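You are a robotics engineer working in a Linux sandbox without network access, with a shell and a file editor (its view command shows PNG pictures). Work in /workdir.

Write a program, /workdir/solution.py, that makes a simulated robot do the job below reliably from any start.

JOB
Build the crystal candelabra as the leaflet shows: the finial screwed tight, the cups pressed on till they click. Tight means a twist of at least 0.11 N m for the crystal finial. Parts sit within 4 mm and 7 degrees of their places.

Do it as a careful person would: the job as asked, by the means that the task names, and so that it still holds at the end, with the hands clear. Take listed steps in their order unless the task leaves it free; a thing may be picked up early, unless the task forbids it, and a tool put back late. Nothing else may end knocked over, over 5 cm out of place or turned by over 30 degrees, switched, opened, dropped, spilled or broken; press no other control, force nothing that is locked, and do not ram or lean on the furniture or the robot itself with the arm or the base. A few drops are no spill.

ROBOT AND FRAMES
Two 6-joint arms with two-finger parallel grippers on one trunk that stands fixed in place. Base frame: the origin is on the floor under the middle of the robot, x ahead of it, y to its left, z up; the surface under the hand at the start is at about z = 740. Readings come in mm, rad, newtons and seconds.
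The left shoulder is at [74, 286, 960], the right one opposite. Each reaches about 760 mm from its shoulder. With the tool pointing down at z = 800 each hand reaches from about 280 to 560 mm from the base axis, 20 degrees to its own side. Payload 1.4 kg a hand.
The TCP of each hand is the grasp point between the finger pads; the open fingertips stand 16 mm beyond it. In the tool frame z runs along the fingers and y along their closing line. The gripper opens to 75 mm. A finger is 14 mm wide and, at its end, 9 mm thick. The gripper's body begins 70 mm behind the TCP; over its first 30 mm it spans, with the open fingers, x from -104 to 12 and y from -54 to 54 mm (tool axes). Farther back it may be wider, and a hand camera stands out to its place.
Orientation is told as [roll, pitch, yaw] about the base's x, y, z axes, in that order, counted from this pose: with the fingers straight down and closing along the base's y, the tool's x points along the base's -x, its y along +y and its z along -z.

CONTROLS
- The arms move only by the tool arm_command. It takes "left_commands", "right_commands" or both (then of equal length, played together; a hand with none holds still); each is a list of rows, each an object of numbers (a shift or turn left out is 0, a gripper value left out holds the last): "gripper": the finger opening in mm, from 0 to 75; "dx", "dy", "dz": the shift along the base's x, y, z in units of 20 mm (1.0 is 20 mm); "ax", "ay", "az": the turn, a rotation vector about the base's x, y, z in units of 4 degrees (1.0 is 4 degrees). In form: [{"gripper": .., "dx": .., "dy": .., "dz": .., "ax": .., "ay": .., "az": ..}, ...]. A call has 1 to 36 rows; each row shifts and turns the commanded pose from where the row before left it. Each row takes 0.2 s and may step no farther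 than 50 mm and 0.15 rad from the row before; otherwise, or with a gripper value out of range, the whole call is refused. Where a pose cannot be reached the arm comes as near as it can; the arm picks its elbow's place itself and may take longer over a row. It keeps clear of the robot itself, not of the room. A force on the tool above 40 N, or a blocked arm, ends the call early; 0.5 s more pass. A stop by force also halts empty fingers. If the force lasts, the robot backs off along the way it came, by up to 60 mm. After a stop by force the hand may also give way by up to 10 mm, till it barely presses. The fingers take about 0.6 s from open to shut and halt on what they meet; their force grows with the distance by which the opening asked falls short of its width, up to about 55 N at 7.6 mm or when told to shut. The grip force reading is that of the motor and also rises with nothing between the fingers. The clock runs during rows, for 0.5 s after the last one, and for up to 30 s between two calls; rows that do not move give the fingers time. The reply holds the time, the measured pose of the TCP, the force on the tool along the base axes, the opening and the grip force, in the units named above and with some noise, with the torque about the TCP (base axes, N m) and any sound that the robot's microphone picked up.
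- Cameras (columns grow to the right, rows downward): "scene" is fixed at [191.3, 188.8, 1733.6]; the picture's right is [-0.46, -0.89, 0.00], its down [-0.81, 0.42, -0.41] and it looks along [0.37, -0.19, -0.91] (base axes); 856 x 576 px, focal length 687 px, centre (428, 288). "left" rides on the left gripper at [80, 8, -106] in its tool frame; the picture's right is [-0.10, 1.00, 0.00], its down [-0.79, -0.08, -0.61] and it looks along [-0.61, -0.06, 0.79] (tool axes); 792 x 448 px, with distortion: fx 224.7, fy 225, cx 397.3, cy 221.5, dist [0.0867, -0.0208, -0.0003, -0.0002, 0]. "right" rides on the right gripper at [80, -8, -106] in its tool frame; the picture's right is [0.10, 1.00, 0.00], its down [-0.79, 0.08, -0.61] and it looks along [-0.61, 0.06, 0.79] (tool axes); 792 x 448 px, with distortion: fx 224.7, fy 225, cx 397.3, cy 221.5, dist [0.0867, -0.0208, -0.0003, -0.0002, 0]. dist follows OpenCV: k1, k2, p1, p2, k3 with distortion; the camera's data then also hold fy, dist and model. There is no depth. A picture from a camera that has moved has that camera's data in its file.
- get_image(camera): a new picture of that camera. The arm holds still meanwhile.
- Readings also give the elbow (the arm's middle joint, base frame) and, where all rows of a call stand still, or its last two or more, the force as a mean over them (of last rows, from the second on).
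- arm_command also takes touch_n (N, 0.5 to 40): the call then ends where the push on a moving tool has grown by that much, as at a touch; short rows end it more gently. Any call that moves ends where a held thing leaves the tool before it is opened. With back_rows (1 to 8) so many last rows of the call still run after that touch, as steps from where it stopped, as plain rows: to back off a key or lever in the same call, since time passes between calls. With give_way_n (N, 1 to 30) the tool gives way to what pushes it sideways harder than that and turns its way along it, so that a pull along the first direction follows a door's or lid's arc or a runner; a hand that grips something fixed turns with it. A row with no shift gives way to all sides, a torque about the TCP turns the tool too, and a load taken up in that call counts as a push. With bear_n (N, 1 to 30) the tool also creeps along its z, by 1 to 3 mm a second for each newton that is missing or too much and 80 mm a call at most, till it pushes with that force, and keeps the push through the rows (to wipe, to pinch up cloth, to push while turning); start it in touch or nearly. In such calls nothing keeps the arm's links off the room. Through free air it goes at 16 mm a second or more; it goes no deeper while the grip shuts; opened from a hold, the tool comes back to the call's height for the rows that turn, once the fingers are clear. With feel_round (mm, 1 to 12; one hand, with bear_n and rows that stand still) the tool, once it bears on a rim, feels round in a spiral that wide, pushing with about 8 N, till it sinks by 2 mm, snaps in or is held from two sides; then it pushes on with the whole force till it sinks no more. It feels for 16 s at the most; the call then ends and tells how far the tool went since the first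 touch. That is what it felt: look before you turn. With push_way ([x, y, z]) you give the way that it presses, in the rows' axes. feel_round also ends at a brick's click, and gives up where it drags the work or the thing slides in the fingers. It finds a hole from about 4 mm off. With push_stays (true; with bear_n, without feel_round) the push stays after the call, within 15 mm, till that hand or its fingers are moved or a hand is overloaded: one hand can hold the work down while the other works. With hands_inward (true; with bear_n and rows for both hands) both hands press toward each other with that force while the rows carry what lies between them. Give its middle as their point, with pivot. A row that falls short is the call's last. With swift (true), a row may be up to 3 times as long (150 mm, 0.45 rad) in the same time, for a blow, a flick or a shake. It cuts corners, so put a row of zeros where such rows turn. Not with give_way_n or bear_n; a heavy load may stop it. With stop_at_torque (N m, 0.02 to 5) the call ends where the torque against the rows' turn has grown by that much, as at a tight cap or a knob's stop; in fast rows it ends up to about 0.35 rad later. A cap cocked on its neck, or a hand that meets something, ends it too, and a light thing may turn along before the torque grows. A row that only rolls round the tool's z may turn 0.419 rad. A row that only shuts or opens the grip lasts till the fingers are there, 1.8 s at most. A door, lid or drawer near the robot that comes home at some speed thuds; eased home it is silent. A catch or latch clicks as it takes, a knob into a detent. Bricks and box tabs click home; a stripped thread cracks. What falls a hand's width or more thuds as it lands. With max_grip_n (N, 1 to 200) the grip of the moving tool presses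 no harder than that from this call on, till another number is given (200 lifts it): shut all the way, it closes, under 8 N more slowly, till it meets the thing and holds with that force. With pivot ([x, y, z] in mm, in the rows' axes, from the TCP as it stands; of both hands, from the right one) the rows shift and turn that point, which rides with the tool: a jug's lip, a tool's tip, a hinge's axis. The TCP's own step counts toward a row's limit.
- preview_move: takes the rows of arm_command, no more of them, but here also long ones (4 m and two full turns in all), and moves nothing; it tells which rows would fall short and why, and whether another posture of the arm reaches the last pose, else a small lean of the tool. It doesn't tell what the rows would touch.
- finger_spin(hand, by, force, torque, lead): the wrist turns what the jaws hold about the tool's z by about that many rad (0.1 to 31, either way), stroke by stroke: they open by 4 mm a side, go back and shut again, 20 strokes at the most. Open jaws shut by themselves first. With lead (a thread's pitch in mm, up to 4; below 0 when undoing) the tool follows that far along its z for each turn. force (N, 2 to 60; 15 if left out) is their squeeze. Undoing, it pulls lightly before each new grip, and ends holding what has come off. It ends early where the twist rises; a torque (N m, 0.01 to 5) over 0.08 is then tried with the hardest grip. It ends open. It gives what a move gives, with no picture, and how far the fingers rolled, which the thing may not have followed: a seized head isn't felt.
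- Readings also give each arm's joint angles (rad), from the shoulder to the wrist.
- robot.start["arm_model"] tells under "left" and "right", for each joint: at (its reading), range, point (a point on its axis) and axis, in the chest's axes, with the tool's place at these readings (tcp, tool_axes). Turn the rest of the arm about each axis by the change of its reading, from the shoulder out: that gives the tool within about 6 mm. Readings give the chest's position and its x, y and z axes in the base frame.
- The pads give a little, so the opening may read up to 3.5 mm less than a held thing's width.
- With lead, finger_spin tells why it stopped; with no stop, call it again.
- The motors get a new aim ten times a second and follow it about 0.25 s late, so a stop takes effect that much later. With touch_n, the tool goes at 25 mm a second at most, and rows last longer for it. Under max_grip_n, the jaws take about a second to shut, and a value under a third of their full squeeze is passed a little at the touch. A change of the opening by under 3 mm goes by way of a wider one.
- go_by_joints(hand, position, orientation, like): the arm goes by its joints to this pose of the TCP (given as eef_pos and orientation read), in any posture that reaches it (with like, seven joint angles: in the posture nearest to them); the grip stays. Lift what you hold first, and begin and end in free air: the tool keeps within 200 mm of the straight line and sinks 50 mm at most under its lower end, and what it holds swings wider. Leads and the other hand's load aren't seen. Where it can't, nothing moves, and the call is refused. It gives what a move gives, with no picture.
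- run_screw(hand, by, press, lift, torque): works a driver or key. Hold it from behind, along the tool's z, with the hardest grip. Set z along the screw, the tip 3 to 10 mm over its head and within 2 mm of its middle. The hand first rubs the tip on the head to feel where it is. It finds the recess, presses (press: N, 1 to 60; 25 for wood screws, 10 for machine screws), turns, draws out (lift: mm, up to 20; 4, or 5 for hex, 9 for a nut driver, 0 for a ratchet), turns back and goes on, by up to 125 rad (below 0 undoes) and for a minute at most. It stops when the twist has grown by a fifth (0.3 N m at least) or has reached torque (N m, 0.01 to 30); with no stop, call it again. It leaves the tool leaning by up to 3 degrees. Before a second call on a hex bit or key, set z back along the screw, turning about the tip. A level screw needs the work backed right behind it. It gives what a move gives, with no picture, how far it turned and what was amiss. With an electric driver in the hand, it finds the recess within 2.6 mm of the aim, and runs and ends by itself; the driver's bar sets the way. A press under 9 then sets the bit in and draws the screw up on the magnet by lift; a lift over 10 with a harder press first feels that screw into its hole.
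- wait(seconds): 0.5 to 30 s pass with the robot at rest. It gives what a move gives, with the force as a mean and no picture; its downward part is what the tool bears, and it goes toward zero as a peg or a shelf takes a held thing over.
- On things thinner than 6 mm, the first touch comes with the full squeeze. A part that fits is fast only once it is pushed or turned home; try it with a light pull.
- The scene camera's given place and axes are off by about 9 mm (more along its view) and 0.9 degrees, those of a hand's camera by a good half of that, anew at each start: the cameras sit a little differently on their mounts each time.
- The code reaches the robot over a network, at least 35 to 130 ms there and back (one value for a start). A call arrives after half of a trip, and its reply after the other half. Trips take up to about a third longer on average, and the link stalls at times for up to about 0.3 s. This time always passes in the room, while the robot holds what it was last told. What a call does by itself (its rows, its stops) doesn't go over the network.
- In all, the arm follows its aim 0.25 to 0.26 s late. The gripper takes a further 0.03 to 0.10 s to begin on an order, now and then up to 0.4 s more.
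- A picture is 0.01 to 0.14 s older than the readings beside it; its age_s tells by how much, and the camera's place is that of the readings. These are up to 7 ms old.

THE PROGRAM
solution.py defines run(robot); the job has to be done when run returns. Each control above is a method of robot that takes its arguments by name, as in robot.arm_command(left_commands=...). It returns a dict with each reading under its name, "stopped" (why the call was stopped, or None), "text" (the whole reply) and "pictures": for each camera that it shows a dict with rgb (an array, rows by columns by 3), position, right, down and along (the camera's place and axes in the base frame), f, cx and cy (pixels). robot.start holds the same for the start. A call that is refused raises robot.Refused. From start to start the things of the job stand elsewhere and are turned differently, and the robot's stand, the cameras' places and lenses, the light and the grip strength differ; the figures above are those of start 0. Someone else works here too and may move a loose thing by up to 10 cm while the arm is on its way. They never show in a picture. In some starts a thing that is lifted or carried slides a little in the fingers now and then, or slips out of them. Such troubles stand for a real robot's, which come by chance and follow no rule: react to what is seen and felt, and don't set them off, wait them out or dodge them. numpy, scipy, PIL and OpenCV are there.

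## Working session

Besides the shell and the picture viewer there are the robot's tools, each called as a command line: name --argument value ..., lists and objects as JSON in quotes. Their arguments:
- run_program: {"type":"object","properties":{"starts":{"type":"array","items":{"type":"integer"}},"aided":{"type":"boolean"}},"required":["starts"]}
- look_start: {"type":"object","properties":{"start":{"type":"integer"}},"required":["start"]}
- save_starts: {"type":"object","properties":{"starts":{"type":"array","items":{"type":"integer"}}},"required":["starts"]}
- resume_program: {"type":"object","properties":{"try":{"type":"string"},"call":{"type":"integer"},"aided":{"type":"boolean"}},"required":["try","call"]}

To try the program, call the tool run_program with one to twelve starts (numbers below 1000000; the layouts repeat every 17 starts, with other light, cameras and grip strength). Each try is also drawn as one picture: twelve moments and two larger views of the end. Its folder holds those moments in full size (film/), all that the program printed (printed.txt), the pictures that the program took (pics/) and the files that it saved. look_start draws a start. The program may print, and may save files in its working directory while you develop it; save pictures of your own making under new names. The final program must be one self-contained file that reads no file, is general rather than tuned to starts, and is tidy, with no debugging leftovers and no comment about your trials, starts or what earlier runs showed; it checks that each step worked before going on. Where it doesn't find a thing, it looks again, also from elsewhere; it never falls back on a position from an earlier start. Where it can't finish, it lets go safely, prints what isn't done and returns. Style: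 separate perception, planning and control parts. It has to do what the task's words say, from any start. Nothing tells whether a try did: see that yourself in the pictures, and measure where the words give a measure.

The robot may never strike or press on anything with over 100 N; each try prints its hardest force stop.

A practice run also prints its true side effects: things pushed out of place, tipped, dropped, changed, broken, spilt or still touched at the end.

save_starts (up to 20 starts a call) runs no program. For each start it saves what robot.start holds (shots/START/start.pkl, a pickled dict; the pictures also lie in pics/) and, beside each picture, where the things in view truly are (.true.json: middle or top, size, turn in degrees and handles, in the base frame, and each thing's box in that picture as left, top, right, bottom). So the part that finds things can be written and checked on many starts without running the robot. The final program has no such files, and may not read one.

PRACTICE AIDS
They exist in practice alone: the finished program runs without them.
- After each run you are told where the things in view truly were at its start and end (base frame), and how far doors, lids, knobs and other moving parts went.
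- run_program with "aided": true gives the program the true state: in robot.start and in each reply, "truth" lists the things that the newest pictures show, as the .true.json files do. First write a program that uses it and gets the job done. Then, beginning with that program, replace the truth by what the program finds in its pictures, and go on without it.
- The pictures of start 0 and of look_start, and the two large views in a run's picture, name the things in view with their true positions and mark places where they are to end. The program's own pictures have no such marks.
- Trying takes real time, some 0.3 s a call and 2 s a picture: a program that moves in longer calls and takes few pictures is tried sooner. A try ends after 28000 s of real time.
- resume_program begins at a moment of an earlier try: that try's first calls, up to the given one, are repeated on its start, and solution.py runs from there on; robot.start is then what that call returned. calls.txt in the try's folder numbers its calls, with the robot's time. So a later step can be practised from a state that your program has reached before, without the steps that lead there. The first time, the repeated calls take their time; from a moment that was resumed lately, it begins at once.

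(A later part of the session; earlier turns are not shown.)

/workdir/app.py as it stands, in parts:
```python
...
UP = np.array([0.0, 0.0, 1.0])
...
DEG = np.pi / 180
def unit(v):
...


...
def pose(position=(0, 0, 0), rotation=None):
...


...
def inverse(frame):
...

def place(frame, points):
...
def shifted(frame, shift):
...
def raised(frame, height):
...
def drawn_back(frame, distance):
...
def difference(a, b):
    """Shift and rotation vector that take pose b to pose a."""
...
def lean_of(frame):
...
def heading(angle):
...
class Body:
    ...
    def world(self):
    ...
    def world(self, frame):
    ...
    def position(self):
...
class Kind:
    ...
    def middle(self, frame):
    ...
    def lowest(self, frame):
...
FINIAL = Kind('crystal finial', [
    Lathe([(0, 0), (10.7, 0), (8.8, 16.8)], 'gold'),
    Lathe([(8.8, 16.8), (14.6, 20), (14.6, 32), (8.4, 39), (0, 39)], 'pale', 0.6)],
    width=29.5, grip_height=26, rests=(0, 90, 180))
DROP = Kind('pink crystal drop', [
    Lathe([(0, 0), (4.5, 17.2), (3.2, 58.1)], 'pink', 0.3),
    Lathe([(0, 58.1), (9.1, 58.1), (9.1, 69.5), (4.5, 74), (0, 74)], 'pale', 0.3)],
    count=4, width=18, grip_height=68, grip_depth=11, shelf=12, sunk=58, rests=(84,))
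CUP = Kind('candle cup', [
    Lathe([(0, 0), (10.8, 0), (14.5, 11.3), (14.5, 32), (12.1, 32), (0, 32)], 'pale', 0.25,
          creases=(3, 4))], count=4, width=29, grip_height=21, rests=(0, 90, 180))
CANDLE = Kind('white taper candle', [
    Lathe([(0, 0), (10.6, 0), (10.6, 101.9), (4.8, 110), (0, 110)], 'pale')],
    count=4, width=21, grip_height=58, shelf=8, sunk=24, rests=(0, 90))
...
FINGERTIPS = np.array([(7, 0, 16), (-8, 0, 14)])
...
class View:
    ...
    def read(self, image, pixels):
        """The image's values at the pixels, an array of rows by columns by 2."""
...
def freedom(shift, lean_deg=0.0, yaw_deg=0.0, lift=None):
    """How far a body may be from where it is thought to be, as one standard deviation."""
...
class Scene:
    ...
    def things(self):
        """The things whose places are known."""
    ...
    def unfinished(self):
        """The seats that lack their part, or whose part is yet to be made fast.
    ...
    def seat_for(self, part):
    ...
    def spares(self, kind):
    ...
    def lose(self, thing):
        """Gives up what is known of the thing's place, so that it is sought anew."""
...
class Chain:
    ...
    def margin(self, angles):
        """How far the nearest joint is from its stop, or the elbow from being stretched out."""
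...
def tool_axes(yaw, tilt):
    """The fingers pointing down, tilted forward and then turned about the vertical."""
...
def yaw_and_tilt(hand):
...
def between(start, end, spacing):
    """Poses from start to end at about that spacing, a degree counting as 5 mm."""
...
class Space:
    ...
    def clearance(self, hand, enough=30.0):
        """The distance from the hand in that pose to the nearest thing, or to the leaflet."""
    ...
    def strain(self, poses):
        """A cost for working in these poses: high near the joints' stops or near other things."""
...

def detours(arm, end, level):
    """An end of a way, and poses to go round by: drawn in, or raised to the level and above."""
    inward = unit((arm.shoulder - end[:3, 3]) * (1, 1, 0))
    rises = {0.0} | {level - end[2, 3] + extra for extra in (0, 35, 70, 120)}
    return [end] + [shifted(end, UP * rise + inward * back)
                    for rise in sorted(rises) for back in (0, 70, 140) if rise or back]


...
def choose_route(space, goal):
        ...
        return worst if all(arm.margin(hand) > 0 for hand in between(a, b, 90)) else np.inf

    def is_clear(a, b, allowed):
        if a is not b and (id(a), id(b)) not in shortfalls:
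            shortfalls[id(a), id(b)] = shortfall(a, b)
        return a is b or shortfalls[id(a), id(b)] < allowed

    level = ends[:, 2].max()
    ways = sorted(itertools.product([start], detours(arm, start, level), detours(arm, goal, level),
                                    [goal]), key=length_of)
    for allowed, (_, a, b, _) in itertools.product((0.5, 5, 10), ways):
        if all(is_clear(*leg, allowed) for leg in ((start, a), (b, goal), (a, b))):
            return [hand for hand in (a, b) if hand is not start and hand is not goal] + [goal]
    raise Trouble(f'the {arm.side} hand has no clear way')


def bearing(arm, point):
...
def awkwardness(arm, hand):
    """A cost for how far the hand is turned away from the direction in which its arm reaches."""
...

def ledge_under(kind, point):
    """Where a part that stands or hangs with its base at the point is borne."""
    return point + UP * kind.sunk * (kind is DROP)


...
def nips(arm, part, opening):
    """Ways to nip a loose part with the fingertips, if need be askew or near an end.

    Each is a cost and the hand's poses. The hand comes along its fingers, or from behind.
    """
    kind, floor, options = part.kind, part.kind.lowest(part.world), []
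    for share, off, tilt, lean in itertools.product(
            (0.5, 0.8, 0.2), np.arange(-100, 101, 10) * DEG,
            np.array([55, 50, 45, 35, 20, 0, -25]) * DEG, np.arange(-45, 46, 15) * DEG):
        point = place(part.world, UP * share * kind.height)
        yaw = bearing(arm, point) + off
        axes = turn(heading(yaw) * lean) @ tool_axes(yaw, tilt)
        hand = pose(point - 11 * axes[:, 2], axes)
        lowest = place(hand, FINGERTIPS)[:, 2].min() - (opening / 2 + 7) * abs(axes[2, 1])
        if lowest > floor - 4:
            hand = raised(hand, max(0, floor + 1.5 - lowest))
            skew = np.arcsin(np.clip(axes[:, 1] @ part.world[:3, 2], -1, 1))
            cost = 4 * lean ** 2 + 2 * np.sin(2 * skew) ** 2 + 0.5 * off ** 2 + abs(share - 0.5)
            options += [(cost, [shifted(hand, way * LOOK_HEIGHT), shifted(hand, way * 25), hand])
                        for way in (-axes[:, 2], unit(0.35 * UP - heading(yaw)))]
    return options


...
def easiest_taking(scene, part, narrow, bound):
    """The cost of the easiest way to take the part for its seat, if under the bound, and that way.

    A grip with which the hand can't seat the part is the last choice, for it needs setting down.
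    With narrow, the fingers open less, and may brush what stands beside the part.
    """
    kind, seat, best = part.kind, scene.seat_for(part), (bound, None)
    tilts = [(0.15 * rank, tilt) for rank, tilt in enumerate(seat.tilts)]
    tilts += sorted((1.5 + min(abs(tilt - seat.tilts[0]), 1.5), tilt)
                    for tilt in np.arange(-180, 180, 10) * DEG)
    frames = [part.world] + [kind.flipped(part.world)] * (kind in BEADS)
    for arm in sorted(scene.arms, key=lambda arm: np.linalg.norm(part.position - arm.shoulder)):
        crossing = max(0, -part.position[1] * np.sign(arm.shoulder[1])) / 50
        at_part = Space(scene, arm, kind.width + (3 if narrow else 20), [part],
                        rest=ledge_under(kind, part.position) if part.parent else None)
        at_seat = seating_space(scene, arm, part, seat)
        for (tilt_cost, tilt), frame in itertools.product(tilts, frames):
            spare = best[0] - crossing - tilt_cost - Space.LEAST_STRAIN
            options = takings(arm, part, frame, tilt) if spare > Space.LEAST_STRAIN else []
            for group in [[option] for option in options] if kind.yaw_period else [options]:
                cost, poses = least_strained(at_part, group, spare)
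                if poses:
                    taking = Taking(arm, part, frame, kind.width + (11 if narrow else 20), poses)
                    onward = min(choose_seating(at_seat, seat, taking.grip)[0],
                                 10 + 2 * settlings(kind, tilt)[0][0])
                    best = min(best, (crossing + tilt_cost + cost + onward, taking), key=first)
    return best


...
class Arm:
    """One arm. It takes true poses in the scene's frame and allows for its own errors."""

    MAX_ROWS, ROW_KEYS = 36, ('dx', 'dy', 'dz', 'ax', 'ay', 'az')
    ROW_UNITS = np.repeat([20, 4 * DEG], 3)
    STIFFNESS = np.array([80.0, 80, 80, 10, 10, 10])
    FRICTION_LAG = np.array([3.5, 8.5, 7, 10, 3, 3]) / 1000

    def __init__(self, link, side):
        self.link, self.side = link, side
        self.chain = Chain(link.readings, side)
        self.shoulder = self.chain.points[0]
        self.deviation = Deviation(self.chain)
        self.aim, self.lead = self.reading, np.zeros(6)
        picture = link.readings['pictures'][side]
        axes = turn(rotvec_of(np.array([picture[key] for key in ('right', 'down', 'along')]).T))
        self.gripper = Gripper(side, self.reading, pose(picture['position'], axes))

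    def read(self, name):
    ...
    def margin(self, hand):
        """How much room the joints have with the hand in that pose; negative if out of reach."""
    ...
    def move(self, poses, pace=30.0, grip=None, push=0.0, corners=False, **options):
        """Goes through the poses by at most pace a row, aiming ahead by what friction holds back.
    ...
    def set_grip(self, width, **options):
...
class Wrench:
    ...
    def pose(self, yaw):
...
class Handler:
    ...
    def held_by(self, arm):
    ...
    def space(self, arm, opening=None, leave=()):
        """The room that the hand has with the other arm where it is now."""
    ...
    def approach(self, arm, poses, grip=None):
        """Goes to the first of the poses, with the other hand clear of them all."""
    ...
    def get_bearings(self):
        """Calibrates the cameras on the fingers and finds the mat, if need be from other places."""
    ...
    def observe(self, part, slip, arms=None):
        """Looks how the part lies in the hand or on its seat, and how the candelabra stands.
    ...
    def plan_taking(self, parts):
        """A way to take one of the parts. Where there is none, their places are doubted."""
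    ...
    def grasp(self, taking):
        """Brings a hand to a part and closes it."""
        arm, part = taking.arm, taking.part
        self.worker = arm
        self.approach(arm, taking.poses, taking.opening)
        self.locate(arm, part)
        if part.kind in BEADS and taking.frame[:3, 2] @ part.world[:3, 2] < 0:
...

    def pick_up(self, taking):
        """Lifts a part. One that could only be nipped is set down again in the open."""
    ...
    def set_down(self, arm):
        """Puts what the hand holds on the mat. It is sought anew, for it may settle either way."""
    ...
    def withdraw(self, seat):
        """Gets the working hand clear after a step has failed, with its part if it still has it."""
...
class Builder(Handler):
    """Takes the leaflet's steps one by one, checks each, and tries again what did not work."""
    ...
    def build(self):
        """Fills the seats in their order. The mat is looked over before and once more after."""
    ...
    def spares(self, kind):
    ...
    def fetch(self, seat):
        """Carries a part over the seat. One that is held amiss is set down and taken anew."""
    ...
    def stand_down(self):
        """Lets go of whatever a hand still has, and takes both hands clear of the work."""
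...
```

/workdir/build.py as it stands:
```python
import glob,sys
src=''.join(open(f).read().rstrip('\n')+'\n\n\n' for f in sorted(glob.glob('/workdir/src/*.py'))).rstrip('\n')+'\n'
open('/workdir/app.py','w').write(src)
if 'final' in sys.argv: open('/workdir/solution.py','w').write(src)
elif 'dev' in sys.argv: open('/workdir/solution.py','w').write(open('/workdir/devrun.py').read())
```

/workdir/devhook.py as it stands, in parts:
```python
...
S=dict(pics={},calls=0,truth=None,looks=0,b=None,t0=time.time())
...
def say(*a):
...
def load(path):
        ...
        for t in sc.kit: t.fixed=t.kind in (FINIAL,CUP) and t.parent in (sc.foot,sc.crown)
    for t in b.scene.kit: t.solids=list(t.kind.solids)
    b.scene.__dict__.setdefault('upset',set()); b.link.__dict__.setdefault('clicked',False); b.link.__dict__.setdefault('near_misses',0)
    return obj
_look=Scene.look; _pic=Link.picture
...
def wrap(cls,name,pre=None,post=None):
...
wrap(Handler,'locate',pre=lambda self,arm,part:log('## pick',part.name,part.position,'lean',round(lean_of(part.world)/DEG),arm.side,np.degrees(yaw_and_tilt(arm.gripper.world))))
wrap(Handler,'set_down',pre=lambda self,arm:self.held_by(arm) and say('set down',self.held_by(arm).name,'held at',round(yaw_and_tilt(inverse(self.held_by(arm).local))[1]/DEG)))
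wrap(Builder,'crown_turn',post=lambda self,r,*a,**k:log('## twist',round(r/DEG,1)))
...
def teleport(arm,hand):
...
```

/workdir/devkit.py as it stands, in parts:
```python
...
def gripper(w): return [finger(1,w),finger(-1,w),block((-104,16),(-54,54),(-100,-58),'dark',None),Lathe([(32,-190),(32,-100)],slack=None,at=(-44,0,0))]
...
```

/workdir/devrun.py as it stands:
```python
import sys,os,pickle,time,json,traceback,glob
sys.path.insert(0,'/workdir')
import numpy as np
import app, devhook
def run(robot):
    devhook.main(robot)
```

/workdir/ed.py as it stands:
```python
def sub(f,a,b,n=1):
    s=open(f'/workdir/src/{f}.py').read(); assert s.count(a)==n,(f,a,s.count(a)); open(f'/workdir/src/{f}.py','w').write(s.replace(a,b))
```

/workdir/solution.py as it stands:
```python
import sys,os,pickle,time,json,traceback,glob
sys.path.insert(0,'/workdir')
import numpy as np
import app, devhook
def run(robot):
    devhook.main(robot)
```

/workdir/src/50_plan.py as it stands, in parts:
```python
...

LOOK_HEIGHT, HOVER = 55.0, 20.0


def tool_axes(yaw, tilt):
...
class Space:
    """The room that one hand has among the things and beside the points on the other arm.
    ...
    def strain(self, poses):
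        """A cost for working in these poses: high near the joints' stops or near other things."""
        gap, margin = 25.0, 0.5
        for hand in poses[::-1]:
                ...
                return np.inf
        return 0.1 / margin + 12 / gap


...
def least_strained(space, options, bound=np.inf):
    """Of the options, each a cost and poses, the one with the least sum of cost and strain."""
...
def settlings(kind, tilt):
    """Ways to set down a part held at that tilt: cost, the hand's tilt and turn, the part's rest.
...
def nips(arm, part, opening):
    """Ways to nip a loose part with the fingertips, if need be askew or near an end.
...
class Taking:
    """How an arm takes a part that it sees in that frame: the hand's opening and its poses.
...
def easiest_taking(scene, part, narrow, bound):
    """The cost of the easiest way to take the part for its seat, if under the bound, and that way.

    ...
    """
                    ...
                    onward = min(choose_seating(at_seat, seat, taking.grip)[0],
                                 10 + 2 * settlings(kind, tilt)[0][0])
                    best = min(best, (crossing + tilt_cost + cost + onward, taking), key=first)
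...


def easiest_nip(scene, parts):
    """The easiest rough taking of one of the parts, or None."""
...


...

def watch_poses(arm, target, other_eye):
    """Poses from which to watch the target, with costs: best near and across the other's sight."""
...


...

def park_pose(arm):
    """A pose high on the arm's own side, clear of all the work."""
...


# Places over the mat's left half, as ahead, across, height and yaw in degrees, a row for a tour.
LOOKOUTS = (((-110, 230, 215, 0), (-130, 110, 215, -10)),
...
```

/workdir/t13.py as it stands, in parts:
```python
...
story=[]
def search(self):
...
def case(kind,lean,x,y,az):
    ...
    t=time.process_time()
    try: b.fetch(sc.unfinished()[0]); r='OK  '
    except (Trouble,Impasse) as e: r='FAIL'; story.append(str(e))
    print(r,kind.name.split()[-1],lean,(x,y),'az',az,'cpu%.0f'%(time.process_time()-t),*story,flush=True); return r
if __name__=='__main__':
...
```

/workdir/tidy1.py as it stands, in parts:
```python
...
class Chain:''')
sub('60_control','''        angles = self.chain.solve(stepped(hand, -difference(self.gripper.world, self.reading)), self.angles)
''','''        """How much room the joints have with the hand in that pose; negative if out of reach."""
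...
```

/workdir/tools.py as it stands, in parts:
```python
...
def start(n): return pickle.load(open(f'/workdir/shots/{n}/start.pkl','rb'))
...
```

```bash
cd /workdir; export OMP_NUM_THREADS=1 OPENBLAS_NUM_THREADS=1; cat > t25.py <<'E'
from t13 import *
_cr=app.choose_route
def cr(space,goal):
    try: return _cr(space,goal)
    except Trouble:
        arm=space.arm; st=arm.gripper.world
        print('  NO ROUTE',arm.side,'held',S['b'].held_by(arm) and 1,'from',st[:3,3],np.degrees(yaw_and_tilt(st)),'c%.1f m%.2f'%(space.clearance(st),arm.margin(st)),'to',goal[:3,3],np.degrees(yaw_and_tilt(goal)),'c%.1f m%.2f'%(space.clearance(goal),arm.margin(goal)))
        lv=max(st[2,3],goal[2,3])
        for end in (st,goal):
            print('    ',[ (np.round(d[:3,3]-end[:3,3]).astype(int).tolist(),round(min(space.clearance(h) for h in between(end,d,10))),round(float(arm.margin(d)),2)) for d in detours(arm,end,lv)[1:]])
        raise
app.choose_route=cr
C=[(CANDLE,0,411,10,5),(FINIAL,180,615,15,-15),(CUP,0,503,-81,33),(CANDLE,90,449,95,-156),(FINIAL,90,458,-91,130)]
for i in sys.argv[1:]: case(*C[int(i)])
E
(python3 t25.py 0 1 4 > tmp/o1.txt 2>&1 &) ; python3 t25.py 2 3 > tmp/o2.txt 2>&1; sleep 8; cat tmp/o1.txt tmp/o2.txt | uniq | cut -c1-700
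```

```text
  NO ROUTE right held None from [ 340. -270. 1005.] [20. 25.] c30.0 m0.53 to [409.8  11.6 862.8] [125.5 -30. ] c4.7 m0.16
     [([-70, -7, 0], 30, 0.44), ([-139, -15, 0], 30, 0.27), ([0, 0, 35], 30, 0.39), ([-70, -7, 35], 30, 0.31), ([-139, -15, 35], 30, 0.16), ([0, 0, 70], 30, 0.26), ([-70, -7, 70], 30, 0.18), ([-139, -15, 70], 30, 0.05), ([0, 0, 120], 30, 0.04), ([-70, -7, 120], 30, -1.0), ([-139, -15, 120], 30, -1.0)]
     [([-52, -47, 0], -5, 0.4), ([-105, -93, 0], -5, 0.53), ([0, 0, 142], 3, -1.0), ([-52, -47, 142], -6, -1.0), ([-105, -93, 142], -6, 0.01), ([0, 0, 177], 3, -1.0), ([-52, -47, 177], -6, -1.0), ([-105, -93, 177], -7, -1.0), ([0, 0, 212], 3, -1.0), ([-52, -47, 212], -6, -1.0), ([-105, -93, 212], -8, -1.0), ([0, 0, 262], 3, -1.0), ([-52, -47, 262], -6, -1.0), ([-105, -93, 262], -7, -1.0)]
  NO ROUTE right held None from [ 340. -270. 1005.] [20. 25.] c30.0 m0.53 to [409.8  11.6 862.8] [125.5 -30. ] c4.7 m0.16
     [([-70, -7, 0], 30, 0.44), ([-139, -15, 0], 30, 0.27), ([0, 0, 35], 30, 0.39), ([-70, -7, 35], 30, 0.31), ([-139, -15, 35], 30, 0.16), ([0, 0, 70], 30, 0.26), ([-70, -7, 70], 30, 0.18), ([-139, -15, 70], 30, 0.05), ([0, 0, 120], 30, 0.04), ([-70, -7, 120], 30, -1.0), ([-139, -15, 120], 30, -1.0)]
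     [([-52, -47, 0], -5, 0.4), ([-105, -93, 0], -5, 0.53), ([0, 0, 142], 3, -1.0), ([-52, -47, 142], -6, -1.0), ([-105, -93, 142], -6, 0.01), ([0, 0, 177], 3, -1.0), ([-52, -47, 177], -6, -1.0), ([-105, -93, 177], -7, -1.0), ([0, 0, 212], 3, -1.0), ([-52, -47, 212], -6, -1.0), ([-105, -93, 212], -8, -1.0), ([0, 0, 262], 3, -1.0), ([-52, -47, 262], -6, -1.0), ([-105, -93, 262], -7, -1.0)]
FAIL candle 0 (411, 10) az 5 cpu8 r(y125,t-30,th-30) the right hand hOK   cup 180 (51  NO ROUTE left held None from [ 340.  270. 1005.] [-20.  25.] c30.0 m0.48 to [592.1  67.5 OK   finial 90 (544, 85) az 150 cpu38 l(y-54,t55,th-42,back,NIP-15) rest0@390,297,az-46 l(y-0,t40,th40)
12 20
34), ([-70, 7, 35], 30, 0.28), ([-139, 15, 35], 30, 0.15), ([0, 0, 70], 30, 0.2), ([-70, 7, 70], 30, 0.15), ([-139, 15, 70], 30, 0.03), ([0, 0, 120], 30, -1.0), ([-70, 7, 120], 30, -1.0), ([-139, 15, 120], 30, -1.0)]
     [([-64, 28, 0], 4, 0.73), ([-128, 56, 0], 2, 0.7), ([0, 0, 195], 6, 0.22), ([-64, 28, 195], -3, 0.73), ([-128, 56, 195], 0, 0.7), ([0, 0, 230], 6, -1.0), ([-64, 28, 230], -2, 0.73), ([-128, 56, 230], -2, 0.7), ([0, 0, 265], 6, -1.0), ([-64, 28, 265], 0, 0.57), ([-128, 56, 265], -2, 0.7), ([0, 0, 315], 6, -1.0), ([-64, 28, 315], 1, -1.0), ([-128, 56, 315], -4, 0.47)]
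  NO ROUTE left held None from [ 340.  270. 1005.] [-20.  25.] c30.0 m0.48 to [592.1  67.5 810.3] [-47.2  55. ] c24.2 m0.75
     [([-70, 7, 0], 30, 0.41), ([-139, 15, 0], 30, 0.26), ([0, 0, 35], 30, 0.34), ([-70, 7, 35], 30, 0.28), ([-139, 15, 35], 30, 0.15), ([0, 0, 70], 30, 0.2), ([-70, 7, 70], 30, 0.15), ([-139, 15, 70], 30, 0.03), ([0, 0, 120], 30, -1.0), ([-70, 7, 120], 30, -1.0), ([-139, 15, 120], 30, -1.0)]
     [([-64, 28, 0], 4, 0.73), ([-128, 56, 0], 2, 0.7), ([0, 0, 195], 6, 0.22), ([-64, 28, 195], -3, 0.73), ([-128, 56, 195], 0, 0.7), ([0, 0, 230], 6, -1.0), ([-64, 28, 230], -2, 0.73), ([-128, 56, 230], -2, 0.7), ([0, 0, 265], 6, -1.0), ([-64, 28, 265], 0, 0.57), ([-128, 56, 265], -2, 0.7), ([0, 0, 315], 6, -1.0), ([-64, 28, 315], 1, -1.0), ([-128, 56, 315], -4, 0.47)]
FAIL finial 180 (615, 15) az -15 cpu42 l(y-47,t55,th-125,back,NIP-30) the left hand has no clear way
  NO ROUTE left held 1 from [415.4 -71.8 795.9] [-34.5  55. ] c10.3 m1.11 to [391.8 306.3 834.5] [ 69.5 -30. ] c30.0 m0.37
     [([-48, 51, 0], 3, 0.83), ([-97, 101, 0], 3, 0.53), ([0, 0, 39], 0, 1.11), ([-48, 51, 39], 1, 0.85), ([-97, 101, 39], 3, 0.55), ([0, 0, 74], -1, 1.11), ([-48, 51, 74], 1, 0.89), ([-97, 101, 74], 2, 0.6), ([0, 0, 109], 0, 1.11), ([-48, 51, 109], 1, 0.94), ([-97, 101, 109], 1, 0.66), ([0, 0, 159], 0, 1.11), ([-48, 51, 159], 1, 1.05), ([-97, 101, 159], 1, 0.79)]
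     [([-70, -1, 0], 30, 0.52), ([-140, -3, 0], 30, 0.62), ([0, 0, 35], 30, 0.26), ([-70, -1, 35], 30, 0.4), ([-140, -3, 35], 30, 0.48), ([0, 0, 70], 30, 0.15), ([-70, -1, 70], 30, 0.28), ([-140, -3, 70], 30, 0.34), ([0, 0, 120], 30, -1.0), ([-70, -1, 120], 30, 0.09), ([-140, -3, 120], 30, 0.14)]
  NO ROUTE left held 1 from [415.4 -71.8 795.9] [-34.5  55. ] c10.3 m1.11 to [391.8 306.3 834.5] [ 69.5 -30. ] c30.0 m0.37
     [([-48, 51, 0], 3, 0.83), ([-97, 101, 0], 3, 0.53), ([0, 0, 39], 0, 1.11), ([-48, 51, 39], 1, 0.85), ([-97, 101, 39], 3, 0.55), ([0, 0, 74], -1, 1.11), ([-48, 51, 74], 1, 0.89), ([-97, 101, 74], 2, 0.6), ([0, 0, 109], 0, 1.11), ([-48, 51, 109], 1, 0.94), ([-97, 101, 109], 1, 0.66), ([0, 0, 159], 0, 1.11), ([-48, 51, 159], 1, 1.05), ([-97, 101, 159], 1, 0.79)]
     [([-70, -1, 0], 30, 0.52), ([-140, -3, 0], 30, 0.62), ([0, 0, 35], 30, 0.26), ([-70, -1, 35], 30, 0.4), ([-140, -3, 35], 30, 0.48), ([0, 0, 70], 30, 0.15), ([-70, -1, 70], 30, 0.28), ([-140, -3, 70], 30, 0.34), ([0, 0, 120], 30, -1.0), ([-70, -1, 120], 30, 0.09), ([-140, -3, 120], 30, 0.14)]
FAIL finial 90 (458, -91) az 130 cpu29 l(y-34,t55,th-39,back,NIP15) the left hand has no clear way
  NO ROUTE left held None from [ 340.  270. 1005.] [-20.  25.] c30.0 m0.47 to [453.7 -82.8 820.4] [-60.7  20. ] c7.8 m0.73
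     [([-70, 7, 0], 30, 0.4), ([-139, 15, 0], 30, 0.26), ([0, 0, 35], 30, 0.33), ([-70, 7, 35], 30, 0.27), ([-139, 15, 35], 30, 0.14), ([0, 0, 70], 30, 0.19), ([-70, 7, 70], 30, 0.14), ([-139, 15, 70], 30, 0.02), ([0, 0, 120], 30, -1.0), ([-70, 7, 120], 30, -1.0), ([-139, 15, 120], 30, -1.0)]
     [([-50, 49, 0], 3, 0.89), ([-100, 98, 0], 3, 0.87), ([0, 0, 185], -4, -1.0), ([-50, 49, 185], -1, 0.57), ([-100, 98, 185], -5, 0.66), ([0, 0, 220], -5, -1.0), ([-50, 49, 220], 3, 0.41), ([-100, 98, 220], -5, 0.52), ([0, 0, 255], -9, -1.0), ([-50, 49, 255], 5, 0.2), ([-100, 98, 255], -5, 0.37), ([0, 0, 305], -9, -1.0), ([-50, 49, 305], 4, -1.0), ([-100, 98, 305], -4, 0.12)]
  NO ROUTE left held None from [ 340.  270. 1005.] [-20.  25.] c30.0 m0.47 to [453.7 -82.8 820.4] [-60.7  20. ] c7.8 m0.73
     [([-70, 7, 0], 30, 0.4), ([-139, 15, 0], 30, 0.26), ([0, 0, 35], 30, 0.33), ([-70, 7, 35], 30, 0.27), ([-139, 15, 35], 30, 0.14), ([0, 0, 70], 30, 0.19), ([-70, 7, 70], 30, 0.14), ([-139, 15, 70], 30, 0.02), ([0, 0, 120], 30, -1.0), ([-70, 7, 120], 30, -1.0), ([-139, 15, 120], 30, -1.0)]
     [([-50, 49, 0], 3, 0.89), ([-100, 98, 0], 3, 0.87), ([0, 0, 185], -4, -1.0), ([-50, 49, 185], -1, 0.57), ([-100, 98, 185], -5, 0.66), ([0, 0, 220], -5, -1.0), ([-50, 49, 220], 3, 0.41), ([-100, 98, 220], -5, 0.52), ([0, 0, 255], -9, -1.0), ([-50, 49, 255], 5, 0.2), ([-100, 98, 255], -5, 0.37), ([0, 0, 305], -9, -1.0), ([-50, 49, 305], 4, -1.0), ([-100, 98, 305], -4, 0.12)]
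FAIL cup 0 (503, -81) az 33 cpu50 l(y-61,t20,th20,back,NIP45) the left hand has no clear way
  NO ROUTE right held 1 from [402.7  81.2 797.3] [36.8 20. ] c7.5 m0.76 to [ 398.2 -267.5  828.3] [-100.5   23.4] c30.0 m0.16
     [([-47, -52, 0], 7, 1.0), ([-94, -104, 0], 1, 1.07), ([0, 0, 31], 9, 0.69), ([-47, -52, 31], 6, 0.91), ([-94, -104, 31], 2, 1.04), ([0, 0, 66], 9, 0.57), ([-47, -52, 66], 7, 0.79), ([-94, -104, 66], 5, 0.91), ([0, 0, 101], 8, 0.43), ([-47, -52, 101], 7, 0.67), ([-94, -104, 101], 3, 0.78), ([0, 0, 151], 3, 0.03), ([-47, -52, 151], 5, 0.48), ([-94, -104, 151], -2, 0.59)]
     [([-70, -7, 0], 30, 0.14), ([-139, -13, 0], 30, 0.11), ([0, 0, 35], 30, 0.16), ([-70, -7, 35], 30, 0.14), ([-139, -13, 35], 30, 0.11), ([0, 0, 70], 30, 0.16), ([-70, -7, 70], 30, 0.14), ([-139, -13, 70], 30, 0.11), ([0, 0, 120], 30, 0.14), ([-70, -7, 120], 30, 0.14), ([-139, -13, 120], 30, 0.11)]
  NO ROUTE right held 1 from [402.7  81.2 797.3] [36.8 20. ] c7.5 m0.76 to [ 398.2 -267.5  828.3] [-100.5   23.4] c30.0 m0.16
     [([-47, -52, 0], 7, 1.0), ([-94, -104, 0], 1, 1.07), ([0, 0, 31], 9, 0.69), ([-47, -52, 31], 6, 0.91), ([-94, -104, 31], 2, 1.04), ([0, 0, 66], 9, 0.57), ([-47, -52, 66], 7, 0.79), ([-94, -104, 66], 5, 0.91), ([0, 0, 101], 8, 0.43), ([-47, -52, 101], 7, 0.67), ([-94, -104, 101], 3, 0.78), ([0, 0, 151], 3, 0.03), ([-47, -52, 151], 5, 0.48), ([-94, -104, 151], -2, 0.59)]
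     [([-70, -7, 0], 30, 0.14), ([-139, -13, 0], 30, 0.11), ([0, 0, 35], 30, 0.16), ([-70, -7, 35], 30, 0.14), ([-139, -13, 35], 30, 0.11), ([0, 0, 70], 30, 0.16), ([-70, -7, 70], 30, 0.14), ([-139, -13, 70], 30, 0.11), ([0, 0, 120], 30, 0.14), ([-70, -7, 120], 30, 0.14), ([-139, -13, 120], 30, 0.11)]
FAIL candle 90 (449, 95) az -156 cpu32 r(y37,t20,th-67,NIP-15) the right hand has no clear way
```

```bash
cd /workdir; export OMP_NUM_THREADS=1 OPENBLAS_NUM_THREADS=1; python3 - <<'E'
from ed import sub
sub('50_plan','''def detours(arm, end, level):
    """An end of a way, and poses to go round by: drawn in, or raised to the level and above."""
    inward = unit((arm.shoulder - end[:3, 3]) * (1, 1, 0))
    rises = {0.0} | {level - end[2, 3] + extra for extra in (0, 35, 70, 120)}
    return [end] + [shifted(end, UP * rise + inward * back)
                    for rise in sorted(rises) for back in (0, 70, 140) if rise or back]
''','''def detours(space, end, level):
    """An end of a way, and poses to go round by: drawn in, or raised to the level and above.

    From low beside the foot, the hand may also be drawn out from under the crown.
    """
    inward = unit((space.arm.shoulder - end[:3, 3]) * (1, 1, 0))
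    rises = {0.0} | {level - end[2, 3] + extra for extra in (0, 35, 70, 120)}
    shifts = [UP * rise + inward * back
              for rise in sorted(rises) for back in (0, 70, 140) if rise or back]
    offset = end[:3, 3] - space.scene.foot.position
    if np.linalg.norm(offset) < 190 and offset[2] < 130:
        shifts += [unit(offset * (1, 1, 0)) * out + UP * rise
                   for out in (50, 100) for rise in (15, 80)]
    return [end] + [shifted(end, shift) for shift in shifts]
''')
sub('50_plan','''    ways = sorted(itertools.product([start], detours(arm, start, level), detours(arm, goal, level),
                                    [goal]), key=length_of)''','''    ways = sorted(itertools.product([start], detours(space, start, level),
                                    detours(space, goal, level), [goal]), key=length_of)''')
sub('50_plan','''def ledge_under(''','''def overreach(arm, part):
    """A cost for how far a part lies on the other arm's side."""
    return max(0, -part.position[1] * np.sign(arm.shoulder[1])) / 50


def ledge_under(''')
sub('50_plan','''        crossing = max(0, -part.position[1] * np.sign(arm.shoulder[1])) / 50
''','''        crossing = overreach(arm, part)
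''')
sub('50_plan','''            cost = 4 * lean ** 2 + 2 * np.sin(2 * skew) ** 2 + 0.5 * off ** 2 + abs(share - 0.5)
''','''            cost = (4 * lean ** 2 + 2 * np.sin(2 * skew) ** 2 + 0.5 * off ** 2 + abs(share - 0.5)
                    + 2 * overreach(arm, part))
''')
E
python3 build.py dev; sed -i 's/detours(arm,end,lv)/detours(space,end,lv)/' t25.py
(python3 t25.py 0 1 4 > tmp/o1.txt 2>&1 &) ; python3 t25.py 2 3 > tmp/o2.txt 2>&1; sleep 25; cat tmp/o1.txt tmp/o2.txt | grep -v "^     " | uniq | cut -c1-300
```

```text
  NO ROUTE right held 1 from [409.8  11.6 832.8] [125.5 -30. ] c0.3 m0.20 to [ 386.6 -304.6  864.3] [-70.5 -30. ] c30.0 m0.30
FAIL candle 0 (411, 10) az 5 cpu46 r(y125,t-30,th-30) the right hand has no clear way
  NO ROUTE left held None from [ 340.  270. 1005.] [-20.  25.] c30.0 m0.48 to [592.1  67.5 810.3] [-47.2  55. ] c24.2 m0.75
FAIL finial 180 (615, 15) az -15 cpu39 l(y-47,t55,th-125,back,NIP-30) the left hand has no clear way
OK   cup 0 (503, -81) az 33 cpu46 r(y-64,t0,th0,back,NIP45) rest90@386,-303,az90 r(y90,t-30,th60)
OK   candle 90 (449, 95) az -156 cpu17 l(y39,t0,th-86,NIP-15) rest90@390,297,az-95 l(y-95,t-35,th55)
```

```bash
cd /workdir; export OMP_NUM_THREADS=1 OPENBLAS_NUM_THREADS=1; cat tmp/o1.txt | grep -v "^     " | uniq | cut -c1-300 | tail -3; python3 - <<'E'
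from ed import sub
sub('50_plan','''    From low beside the foot, the hand may also be drawn out from under the crown.
''','''    From low beside the foot, the hand may also be drawn out from under the crown. The parking
    pose serves where the wrist can't turn the short way round.
''')
sub('50_plan','''    return [end] + [shifted(end, shift) for shift in shifts]
''','''    return [end, park_pose(space.arm)] + [shifted(end, shift) for shift in shifts]
''')
s=open('src/50_plan.py').read()
i=s.index('def park_pose'); j=s.index('# Places over the mat'); pp=s[i:j]; s=s[:i]+s[j:]
s=s.replace('def detours(',pp+'def detours(')
i=s.index('def easiest_nip'); j=s.index('def watch_poses')
s=s[:i]+'''def easiest_nip(scene, parts, bound):
    """The easiest rough taking of one of the parts, or None if none costs less than the bound."""
    best = None
    for part, arm, spare in itertools.product(parts, scene.arms, (24, 11)):
        opening = part.kind.width + spare
        cost, poses = least_strained(Space(scene, arm, opening), nips(arm, part, opening), bound)
        if poses:
            bound, best = cost, Taking(arm, part, part.world, opening, poses, rough=True)
    return best


def choose_taking(scene, parts):
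    """How to take one of the parts, upright and near ones first, or else to nip a loose one."""
    parts = sorted(parts, key=lambda part: np.hypot(*part.position[:2]) + 1e3 * lean_of(part.world))
    bound, best = np.inf, None
    for narrow, (rank, part) in itertools.product((False, True), enumerate(parts)):
        extra = 2 * rank + NARROW_COST * narrow
        cost, taking = easiest_taking(scene, part, narrow, bound - extra)
        if taking:
            bound, best = cost + extra, taking
    loose = [part for part in parts if part.parent is None and bound > NIP_COST]
    return easiest_nip(scene, loose, bound - NIP_COST) or best


'''+s[j:]
open('src/50_plan.py','w').write(s)
sub('50_plan','''LOOK_HEIGHT, HOVER = 55.0, 20.0
''','''LOOK_HEIGHT, HOVER = 55.0, 20.0
NARROW_COST, SET_DOWN_COST, NIP_COST = 6.0, 10.0, 20.0
''')
sub('50_plan','''                                 10 + 2 * settlings(kind, tilt)[0][0])''','''                                 SET_DOWN_COST + 2 * settlings(kind, tilt)[0][0])''')
sub('50_plan','''        """A cost for working in these poses: high near the joints' stops or near other things."""
''','''        """A cost for working in these poses.

        It is high near the joints' stops, near other things, and near a grip that has been tried.
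        """
''')
sub('50_plan','''        return 0.1 / margin + 12 / gap
''','''        novelty = [np.linalg.norm(difference(poses[-1], hand) / freedom(20, 25, 25))
                   for hand in self.arm.tried]
        return 0.1 / margin + 12 / gap + 4 * np.exp(-np.square(novelty)).sum()
''')
sub('60_control','''    """One arm. It takes true poses in the scene's frame and allows for its own errors."""
''','''    """One arm. It takes true poses in the scene's frame and allows for its own errors.

    Tried lists the poses at which it has been sent to grip something.
    """
''')
sub('60_control','''        self.aim, self.lead = self.reading, np.zeros(6)
''','''        self.aim, self.lead, self.tried = self.reading, np.zeros(6), []
''')
sub('70_job','''        self.worker = arm
        self.approach(arm, taking.poses''','''        self.worker = arm
        arm.tried.append(taking.poses[-1])
        self.approach(arm, taking.poses''')
s=open('devhook.py').read()
s=s.replace("    for t in b.scene.kit: t.solids=list(t.kind.solids)\n","    for t in b.scene.kit: t.solids=list(t.kind.solids)\n    for a in b.arms: a.__dict__.setdefault('tried',[])\n")
open('devhook.py','w').write(s)
s=open('t13.py').read()
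s=s.replace("""    try: b.fetch(sc.unfinished()[0]); r='OK  '
    except (Trouble,Impasse) as e: r='FAIL'; story.append(str(e))
""","""    for _ in range(3):
        try: b.fetch(sc.unfinished()[0]); r='OK  '; break
        except (Trouble,Impasse) as e:
            r='FAIL'; story.append(str(e))
            if 'no hand' in str(e): break
""")
open('t13.py','w').write(s)
E
python3 build.py dev
(timeout 1500 python3 t24.py 1 4 > tmp/o1.txt 2>&1 &) ; (timeout 1500 python3 t13.py 5 3 > tmp/o2.txt 2>&1 &) ; sleep 570; cat tmp/o1.txt tmp/o2.txt
```

```text
  NO ROUTE left held None from [ 340.  270. 1005.] [-20.  25.] c30.0 m0.48 to [592.1  67.5 810.3] [-47.2  55. ] c24.2 m0.75
FAIL finial 180 (615, 15) az -15 cpu39 l(y-47,t55,th-125,back,NIP-30) the left hand has no clear way
OK   finial 90 (458, -91) az 130 cpu29 r(y38,t50,th41,back,NIP-15) rest90@387,-103,az121 r(y121,t-0,th90,back)
OK   cup 0 (464, -93) az 0 cpu5 r(y39,t50,th50,back)
OK  
OK   cup 180 (401, -33) az 161 cpu27 r(y48,t55,th-125,back,NIP0) rest90@386,-303,az80 r(y80,t-30,th60)
FAIL drop 84 (500, -94) az -88 cpu14 no hand can take
OK   candle 0 (494, 95) az 121 cpu43 l(y75,t-25,th-25,back,NIP-15) rest0@390,297,az-20 l(y-0,t50,th50)
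OK   cup 90 (422, -55) az -136 cpu3 r(y44,t50,th-40) rest0@386,-303,az-110 r(y-0,t30,th30)
OK   finial 90 (423, -36) az 0 cpu34 r(y27,t55,th145,back,NIP0) rest90@386,-263,az-21 r(y-21,t-0,th90)
FAIL cup 0 (608, -16) az -138 cpu41 no hand can take
OK   drop 84 (435, -112) az 173 cpu11 r(y-2,t50,th-34,back,NIP0) rest84@387,-103,az136 r(y136,t-34,th50)
OK   candle 0 (411, 10) az 5 cpu31 r(y125,t-30,th-30) rest0@386,-303,az121 r(y12,t50,th50)
FAIL cup 90 (492, -83) az 40 cpu33 no hand can take
OK   finial 180 (615, 15) az -15 cpu126 l(y-47,t55,th-125,back,NIP-30) the left hand has no clear way l(y-47,t55,th-125,back,NIP-30) the left hand has no clear way l(y-107,t55,th-125,back,NIP30) rest90@390,297,az110 l(y110,t-30,th60)
OK   cup 0 (503, -81) az 33 cpu43 r(y-64,t0,th0,back,NIP45) rest90@386,-303,az90 r(y90,t-30,th60)
OK   drop 84 (449, -77) az 62 cpu19 r(y40,t45,th129,back,NIP0) rest84@386,-223,az35 r(y35,t46,th130) rest84@386,-223,az13 r(y13,t-4,th80)
OK   candle 90 (449, 95) az -156 cpu15 l(y39,t0,th-86,NIP-15) rest90@390,297,az-95 l(y-95,t-35,th55)
OK   cup 180 (460, 101) az -52 cpu12 l(y70,t-30,th150) rest90@390,297,az-0 l(y-0,t-10,th80)
OK   finial 0 (504, -81) az 122 cpu44 r(y-44,t35,th35,back,NIP45) rest90@386,-223,az103 r(y103,t-30,th60)
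OK   cup 180 (400, -10) az 121 cpu22 r(y40,t55,th-125,back,NIP0) rest90@386,-303,az80 r(y80,t-30,th60)
OK   drop 84 (402, -63) az 52 cpu6 r(y52,t46,th130,back) rest84@386,-223,az13 r(y13,t-4,th80)
OK   cup 90 (418, -75) az -78 cpu3 r(y-78,t-30,th60)
OK   drop 84 (453, -90) az 143 cpu21 r(y-49,t-0,th-81,NIP15) rest84@387,-103,az-39 r(y-39,t6,th90)
OK   candle 90 (447, -112) az -83 cpu4 r(y-83,t-35,th55)
OK   finial 0 (427, -44) az 133 cpu38 r(y45,t55,th55,back,NIP0) rest0@387,-103,az31 r(y43,t40,th40)
OK   bead 0 (397, 85) az -174 cpu3 l(y-33,t45,th45)
OK   cup 90 (452, -89) az -23 cpu17 r(y-22,t50,th140,back,NIP15) rest90@386,-303,az-2 r(y-2,t-10,th80)
OK   drop 84 (406, -63) az -128 cpu11 r(y54,t45,th-39,back,NIP0) rest84@387,-103,az139 r(y139,t-34,th50)
OK   candle 90 (466, -178) az 96 cpu5 r(y96,t10,th100,back) rest90@386,-303,az-0 r(y-0,t-10,th80)
OK   cup 0 (474, -73) az -17 cpu42 r(y9,t55,th55,back,NIP15) rest0@386,-303,az97 r(y-0,t30,th30)
OK   drop 84 (443, -61) az -48 cpu18 r(y-1,t55,th136,back,NIP0) rest84@386,-223,az-34 r(y-34,t6,th90)
OK   candle 0 (480, -108) az 50 cpu5 r(y49,t60,th60)
OK   finial 180 (380, -204) az -45 cpu18 r(y101,t-30,th150) rest90@386,-263,az7 r(y7,t-0,th90)
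OK   bead 0 (429, 2) az 107 cpu6 r(y27,t45,th45)
OK   cup 0 (431, -132) az 158 cpu3 r(y48,t35,th35)
OK   drop 84 (418, -7) az -140 cpu4 l(y-140,t-34,th50)
OK   candle 0 (430, -77) az -28 cpu3 r(y43,t55,th55)
OK   cup 90 (468, -164) az -27 cpu4 r(y-27,t40,th130) rest90@386,-303,az-0 r(y-0,t-10,th80)
OK   drop 84 (469, -231) az -36 cpu16 r(y92,t35,th-45,back,NIP0) rest84@387,-103,az-27 r(y-27,t6,th90,back)
OK   candle 0 (439, -74) az 175 cpu5 r(y31,t50,th50)
OK   finial 180 (387, -186) az -35 cpu15 r(y115,t-30,th150) rest90@386,-263,az7 r(y7,t-0,th90)
OK   bead 90 (376, 124) az -130 cpu2 l(y50,t-10,th80)
OK   cup 90 (455, -77) az 19 cpu15 r(y20,t55,th145,back,NIP0) rest90@386,-303,az-1 r(y-1,t-10,th80)
OK   drop 84 (479, -234) az -20 cpu19 r(y-2,t35,th119,back,NIP0) rest84@386,-223,az-4 r(y-4,t46,th130) rest84@386,-223,az13 r(y13,t-4,th80)
OK   candle 0 (445, -160) az -8 cpu2 r(y20,t50,th50)
```

```bash
cd /workdir; export OMP_NUM_THREADS=1 OPENBLAS_NUM_THREADS=1
cat > stage.py <<'E'
# practice only: the robot itself first puts some parts close to the foot
from devhook import *
def stage(b,kind,lying,rng,used):
    sc=b.scene; part=min(sc.spares(kind),key=lambda t:np.linalg.norm(t.position[:2]))
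    b.seat=sc.seat_for(part); b.pick_up(b.plan_taking([part])); arm=b.worker
    held=yaw_and_tilt(inverse(part.local))[1]; sp=Space(sc,arm,kind.width+10,[part])
    for _ in range(3000):
        r=rng.uniform(78,104); a=rng.uniform(-215,-88)*DEG; spot=sc.foot.position+heading(a)*r; spot[2]=sc.level
        if any(np.linalg.norm(spot-u)<75 for u in used): continue
        yaw=bearing(arm,spot)+rng.uniform(-95,95)*DEG
        tilt=max(held-90*DEG,-36*DEG) if lying else held
        hand=pose(rotation=tool_axes(yaw,tilt)); hand=shifted(hand,spot-kind.middle(hand@part.local))
        hand=raised(hand,sc.level+1.5-min(kind.lowest(hand@part.local),place(hand,FINGERTIPS)[:,2].min()))
        pts=place(hand@part.local,kind.skin)
        if np.hypot(*(pts-sc.foot.position)[:,:2].T).min()<63: continue
        if sp.strain([raised(hand,55),hand,drawn_back(hand,45)])<4: break
    else:
        say('no staging for',kind.name); b.set_down(arm); return
    b.approach(arm,[raised(hand,55),hand]); b.observe(part,2.5,[arm])
    arm.move([hand],8); arm.set_grip(kind.width+10); sc.lose(part); arm.move([drawn_back(hand,45)],16)
    used.append(spot); say('STAGED',kind.name,spot[:2],'lying' if lying else 'upright')
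def staged_run(robot):
    rng=np.random.default_rng(int(abs(np.sum(robot.start['left_eef_pos'])*1000+np.sum(robot.start['pictures']['left']['rgb'][::9,::9]))))
    b=Builder(robot); b.get_bearings(); b.search(); used=[]
    todo=[(CUP,rng.uniform()<.4),[(DROP,True),(CANDLE,True),(FINIAL,rng.uniform()<.5),(DROP,True)][rng.integers(4)]]
    for kind,lying in todo:
        try: stage(b,kind,lying,rng,used)
        except Trouble as t: say('staging trouble',t); b.withdraw(b.seat); b.set_down(b.worker)
    b.search(); b.get_bearings=lambda:None
    for arm in b.arms: arm.tried=[]
    # forget the staged parts once more when the crown is on, as after a fall
    inner=b.complete; state={'done':False}
    def complete(seat):
        if seat.kind is FINIAL and not state['done']:
            state['done']=True
            for t in b.scene.things:
                if t.parent is None and t.kind in (CUP,DROP,CANDLE,FINIAL) and np.linalg.norm(t.position-b.scene.foot.position)<135: b.scene.lose(t); b.scene.refuted.pop()
            b.search()
        inner(seat)
    b.complete=complete
    try: b.build()
    except Impasse as i: say(f'Stopping: {i}.')
    b.stand_down(); del b.complete, b.get_bearings
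    left=[s.kind.name for s in b.scene.unfinished()]; say('Not done: '+', '.join(left) if left else 'The candelabra is built.')
E
python3 - <<'E'
s=open('/workdir/stage.py').read()
# keep the builder picklable: patch on the class, not on the instance
s=s.replace("b.search(); b.get_bearings=lambda:None","b.search(); Builder.get_bearings=lambda self:None")
s=s.replace("inner=b.complete; state","inner=Builder.complete; state").replace("def complete(seat):","def complete(self,seat):").replace("inner(seat)","inner(self,seat)").replace("b.complete=complete","Builder.complete=complete").replace("; del b.complete, b.get_bearings","")
open('/workdir/stage.py','w').write(s)
s=open('/workdir/devhook.py').read()
s=s.replace("wrap(Handler,'set_down'","wrap(Handler,'grasp',pre=lambda self,t:t.rough and say('NIP',t.part.name,t.part.position[:2].round(),'lean',round(lean_of(t.part.world)/DEG),t.arm.side[0],np.degrees(yaw_and_tilt(t.poses[-1])).round(),'roll',round(np.arcsin(t.poses[-1][2,1])/DEG),'skew',round(np.arcsin(t.poses[-1][:3,1]@t.part.world[:3,2])/DEG)))\nwrap(Handler,'set_down'",1)
open('/workdir/devhook.py','w').write(s)
E
cat > plan.py <<'E'
from devhook import *
import stage
def go(robot):
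    stage.staged_run(robot)
E
cat > t26.py <<'E'
from t13 import *
import stage; stage.say=print
for seed in range(2):
  rng=np.random.default_rng(seed)
  for kind,lying in ((CUP,0),(CUP,1),(DROP,1),(CANDLE,1),(FINIAL,1)):
    b=S['b']=load('runs/026_start1/state_8_stock.pkl'); S['kind']=kind
    for arm in b.arms: teleport(arm,park_pose(arm))
    stage.stage(b,kind,lying,rng,[])
E
time python3 t26.py
```

```text
STAGED candle cup [403.1  -1.3] upright
STAGED candle cup [396.5   1.7] lying
STAGED pink crystal drop [416.3  28.3] lying
STAGED white taper candle [427.9 -73.7] lying
STAGED crystal finial [409.2  19. ] lying
STAGED candle cup [395.3 -10.7] upright
STAGED candle cup [416.4 -19.3] lying
STAGED pink crystal drop [413.2   0. ] lying
STAGED white taper candle [425.  -62.4] lying
STAGED crystal finial [403.2 -18.1] lying
real	1m37.916s
user	1m37.051s
sys	0m0.172s
```

```bash
cd /workdir; export OMP_NUM_THREADS=1 OPENBLAS_NUM_THREADS=1; python3 - <<'E'
s=open('/workdir/stage.py').read()
s=s.replace("""    for _ in range(3000):
        r=rng.uniform(78,104); a=rng.uniform(-215,-88)*DEG; spot=sc.foot.position+heading(a)*r; spot[2]=sc.level
""","""    for k in range(6000):
        if k%60==0: r=rng.uniform(78,102); a=(rng.uniform(-125,-88) if rng.uniform()<.6 else rng.uniform(-215,-125))*DEG
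        spot=sc.foot.position+heading(a)*r; spot[2]=sc.level
""").replace("drawn_back(hand,45)])<4","drawn_back(hand,45)])<5")
open('/workdir/stage.py','w').write(s)
E
time python3 t26.py; python3 build.py dev; cat solution.py
```

```text
STAGED candle cup [446.2 -80.3] upright
STAGED candle cup [413.5 -31.3] lying
STAGED pink crystal drop [415.4  29.9] lying
STAGED white taper candle [413.3 -31.8] lying
STAGED crystal finial [403.9  23.4] lying
STAGED candle cup [414.   31.4] upright
STAGED candle cup [398.7  18.7] lying
STAGED pink crystal drop [401.  -31.4] lying
STAGED white taper candle [397.2  -6.3] lying
STAGED crystal finial [410.  -27.1] lying
import sys,os,pickle,time,json,traceback,glob
sys.path.insert(0,'/workdir')
import numpy as np
import app, devhook
def run(robot):
    devhook.main(robot)
real	2m25.759s
user	2m16.705s
sys	0m0.140s
```

```bash
cd /workdir; export OMP_NUM_THREADS=1 OPENBLAS_NUM_THREADS=1; python3 - <<'E'
s=open('/workdir/stage.py').read()
s=s.replace("hand=raised(hand,sc.level+1.5-min(","hand=raised(hand,(0,0,10,22)[k%60//15]+sc.level+1.5-min(")
s=s.replace("        if sp.strain([raised","        if awkwardness(arm,hand)<2 and sp.strain([raised")
s=s.replace("rng.uniform(-95,95)*DEG","rng.uniform(-60,95)*DEG")
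open('/workdir/stage.py','w').write(s)
E
time python3 t26.py
```

```text
STAGED candle cup [446.2 -80.3] upright
STAGED candle cup [406.5  -2.8] lying
no staging for pink crystal drop
STAGED white taper candle [422.1 -22.3] lying
STAGED crystal finial [411.  -27.7] lying
STAGED candle cup [414.   31.4] upright
STAGED candle cup [404.6  26.4] lying
no staging for pink crystal drop
STAGED white taper candle [443.2 -66.5] lying
STAGED crystal finial [472.7 -88.1] lying
real	2m25.912s
user	2m20.515s
sys	0m0.159s
```

```bash
cd /workdir; sed -i 's/rng.uniform(-60,95)\*DEG/rng.uniform(-108,108)*DEG/' stage.py; python3 build.py dev
```

```text
(no output)
```

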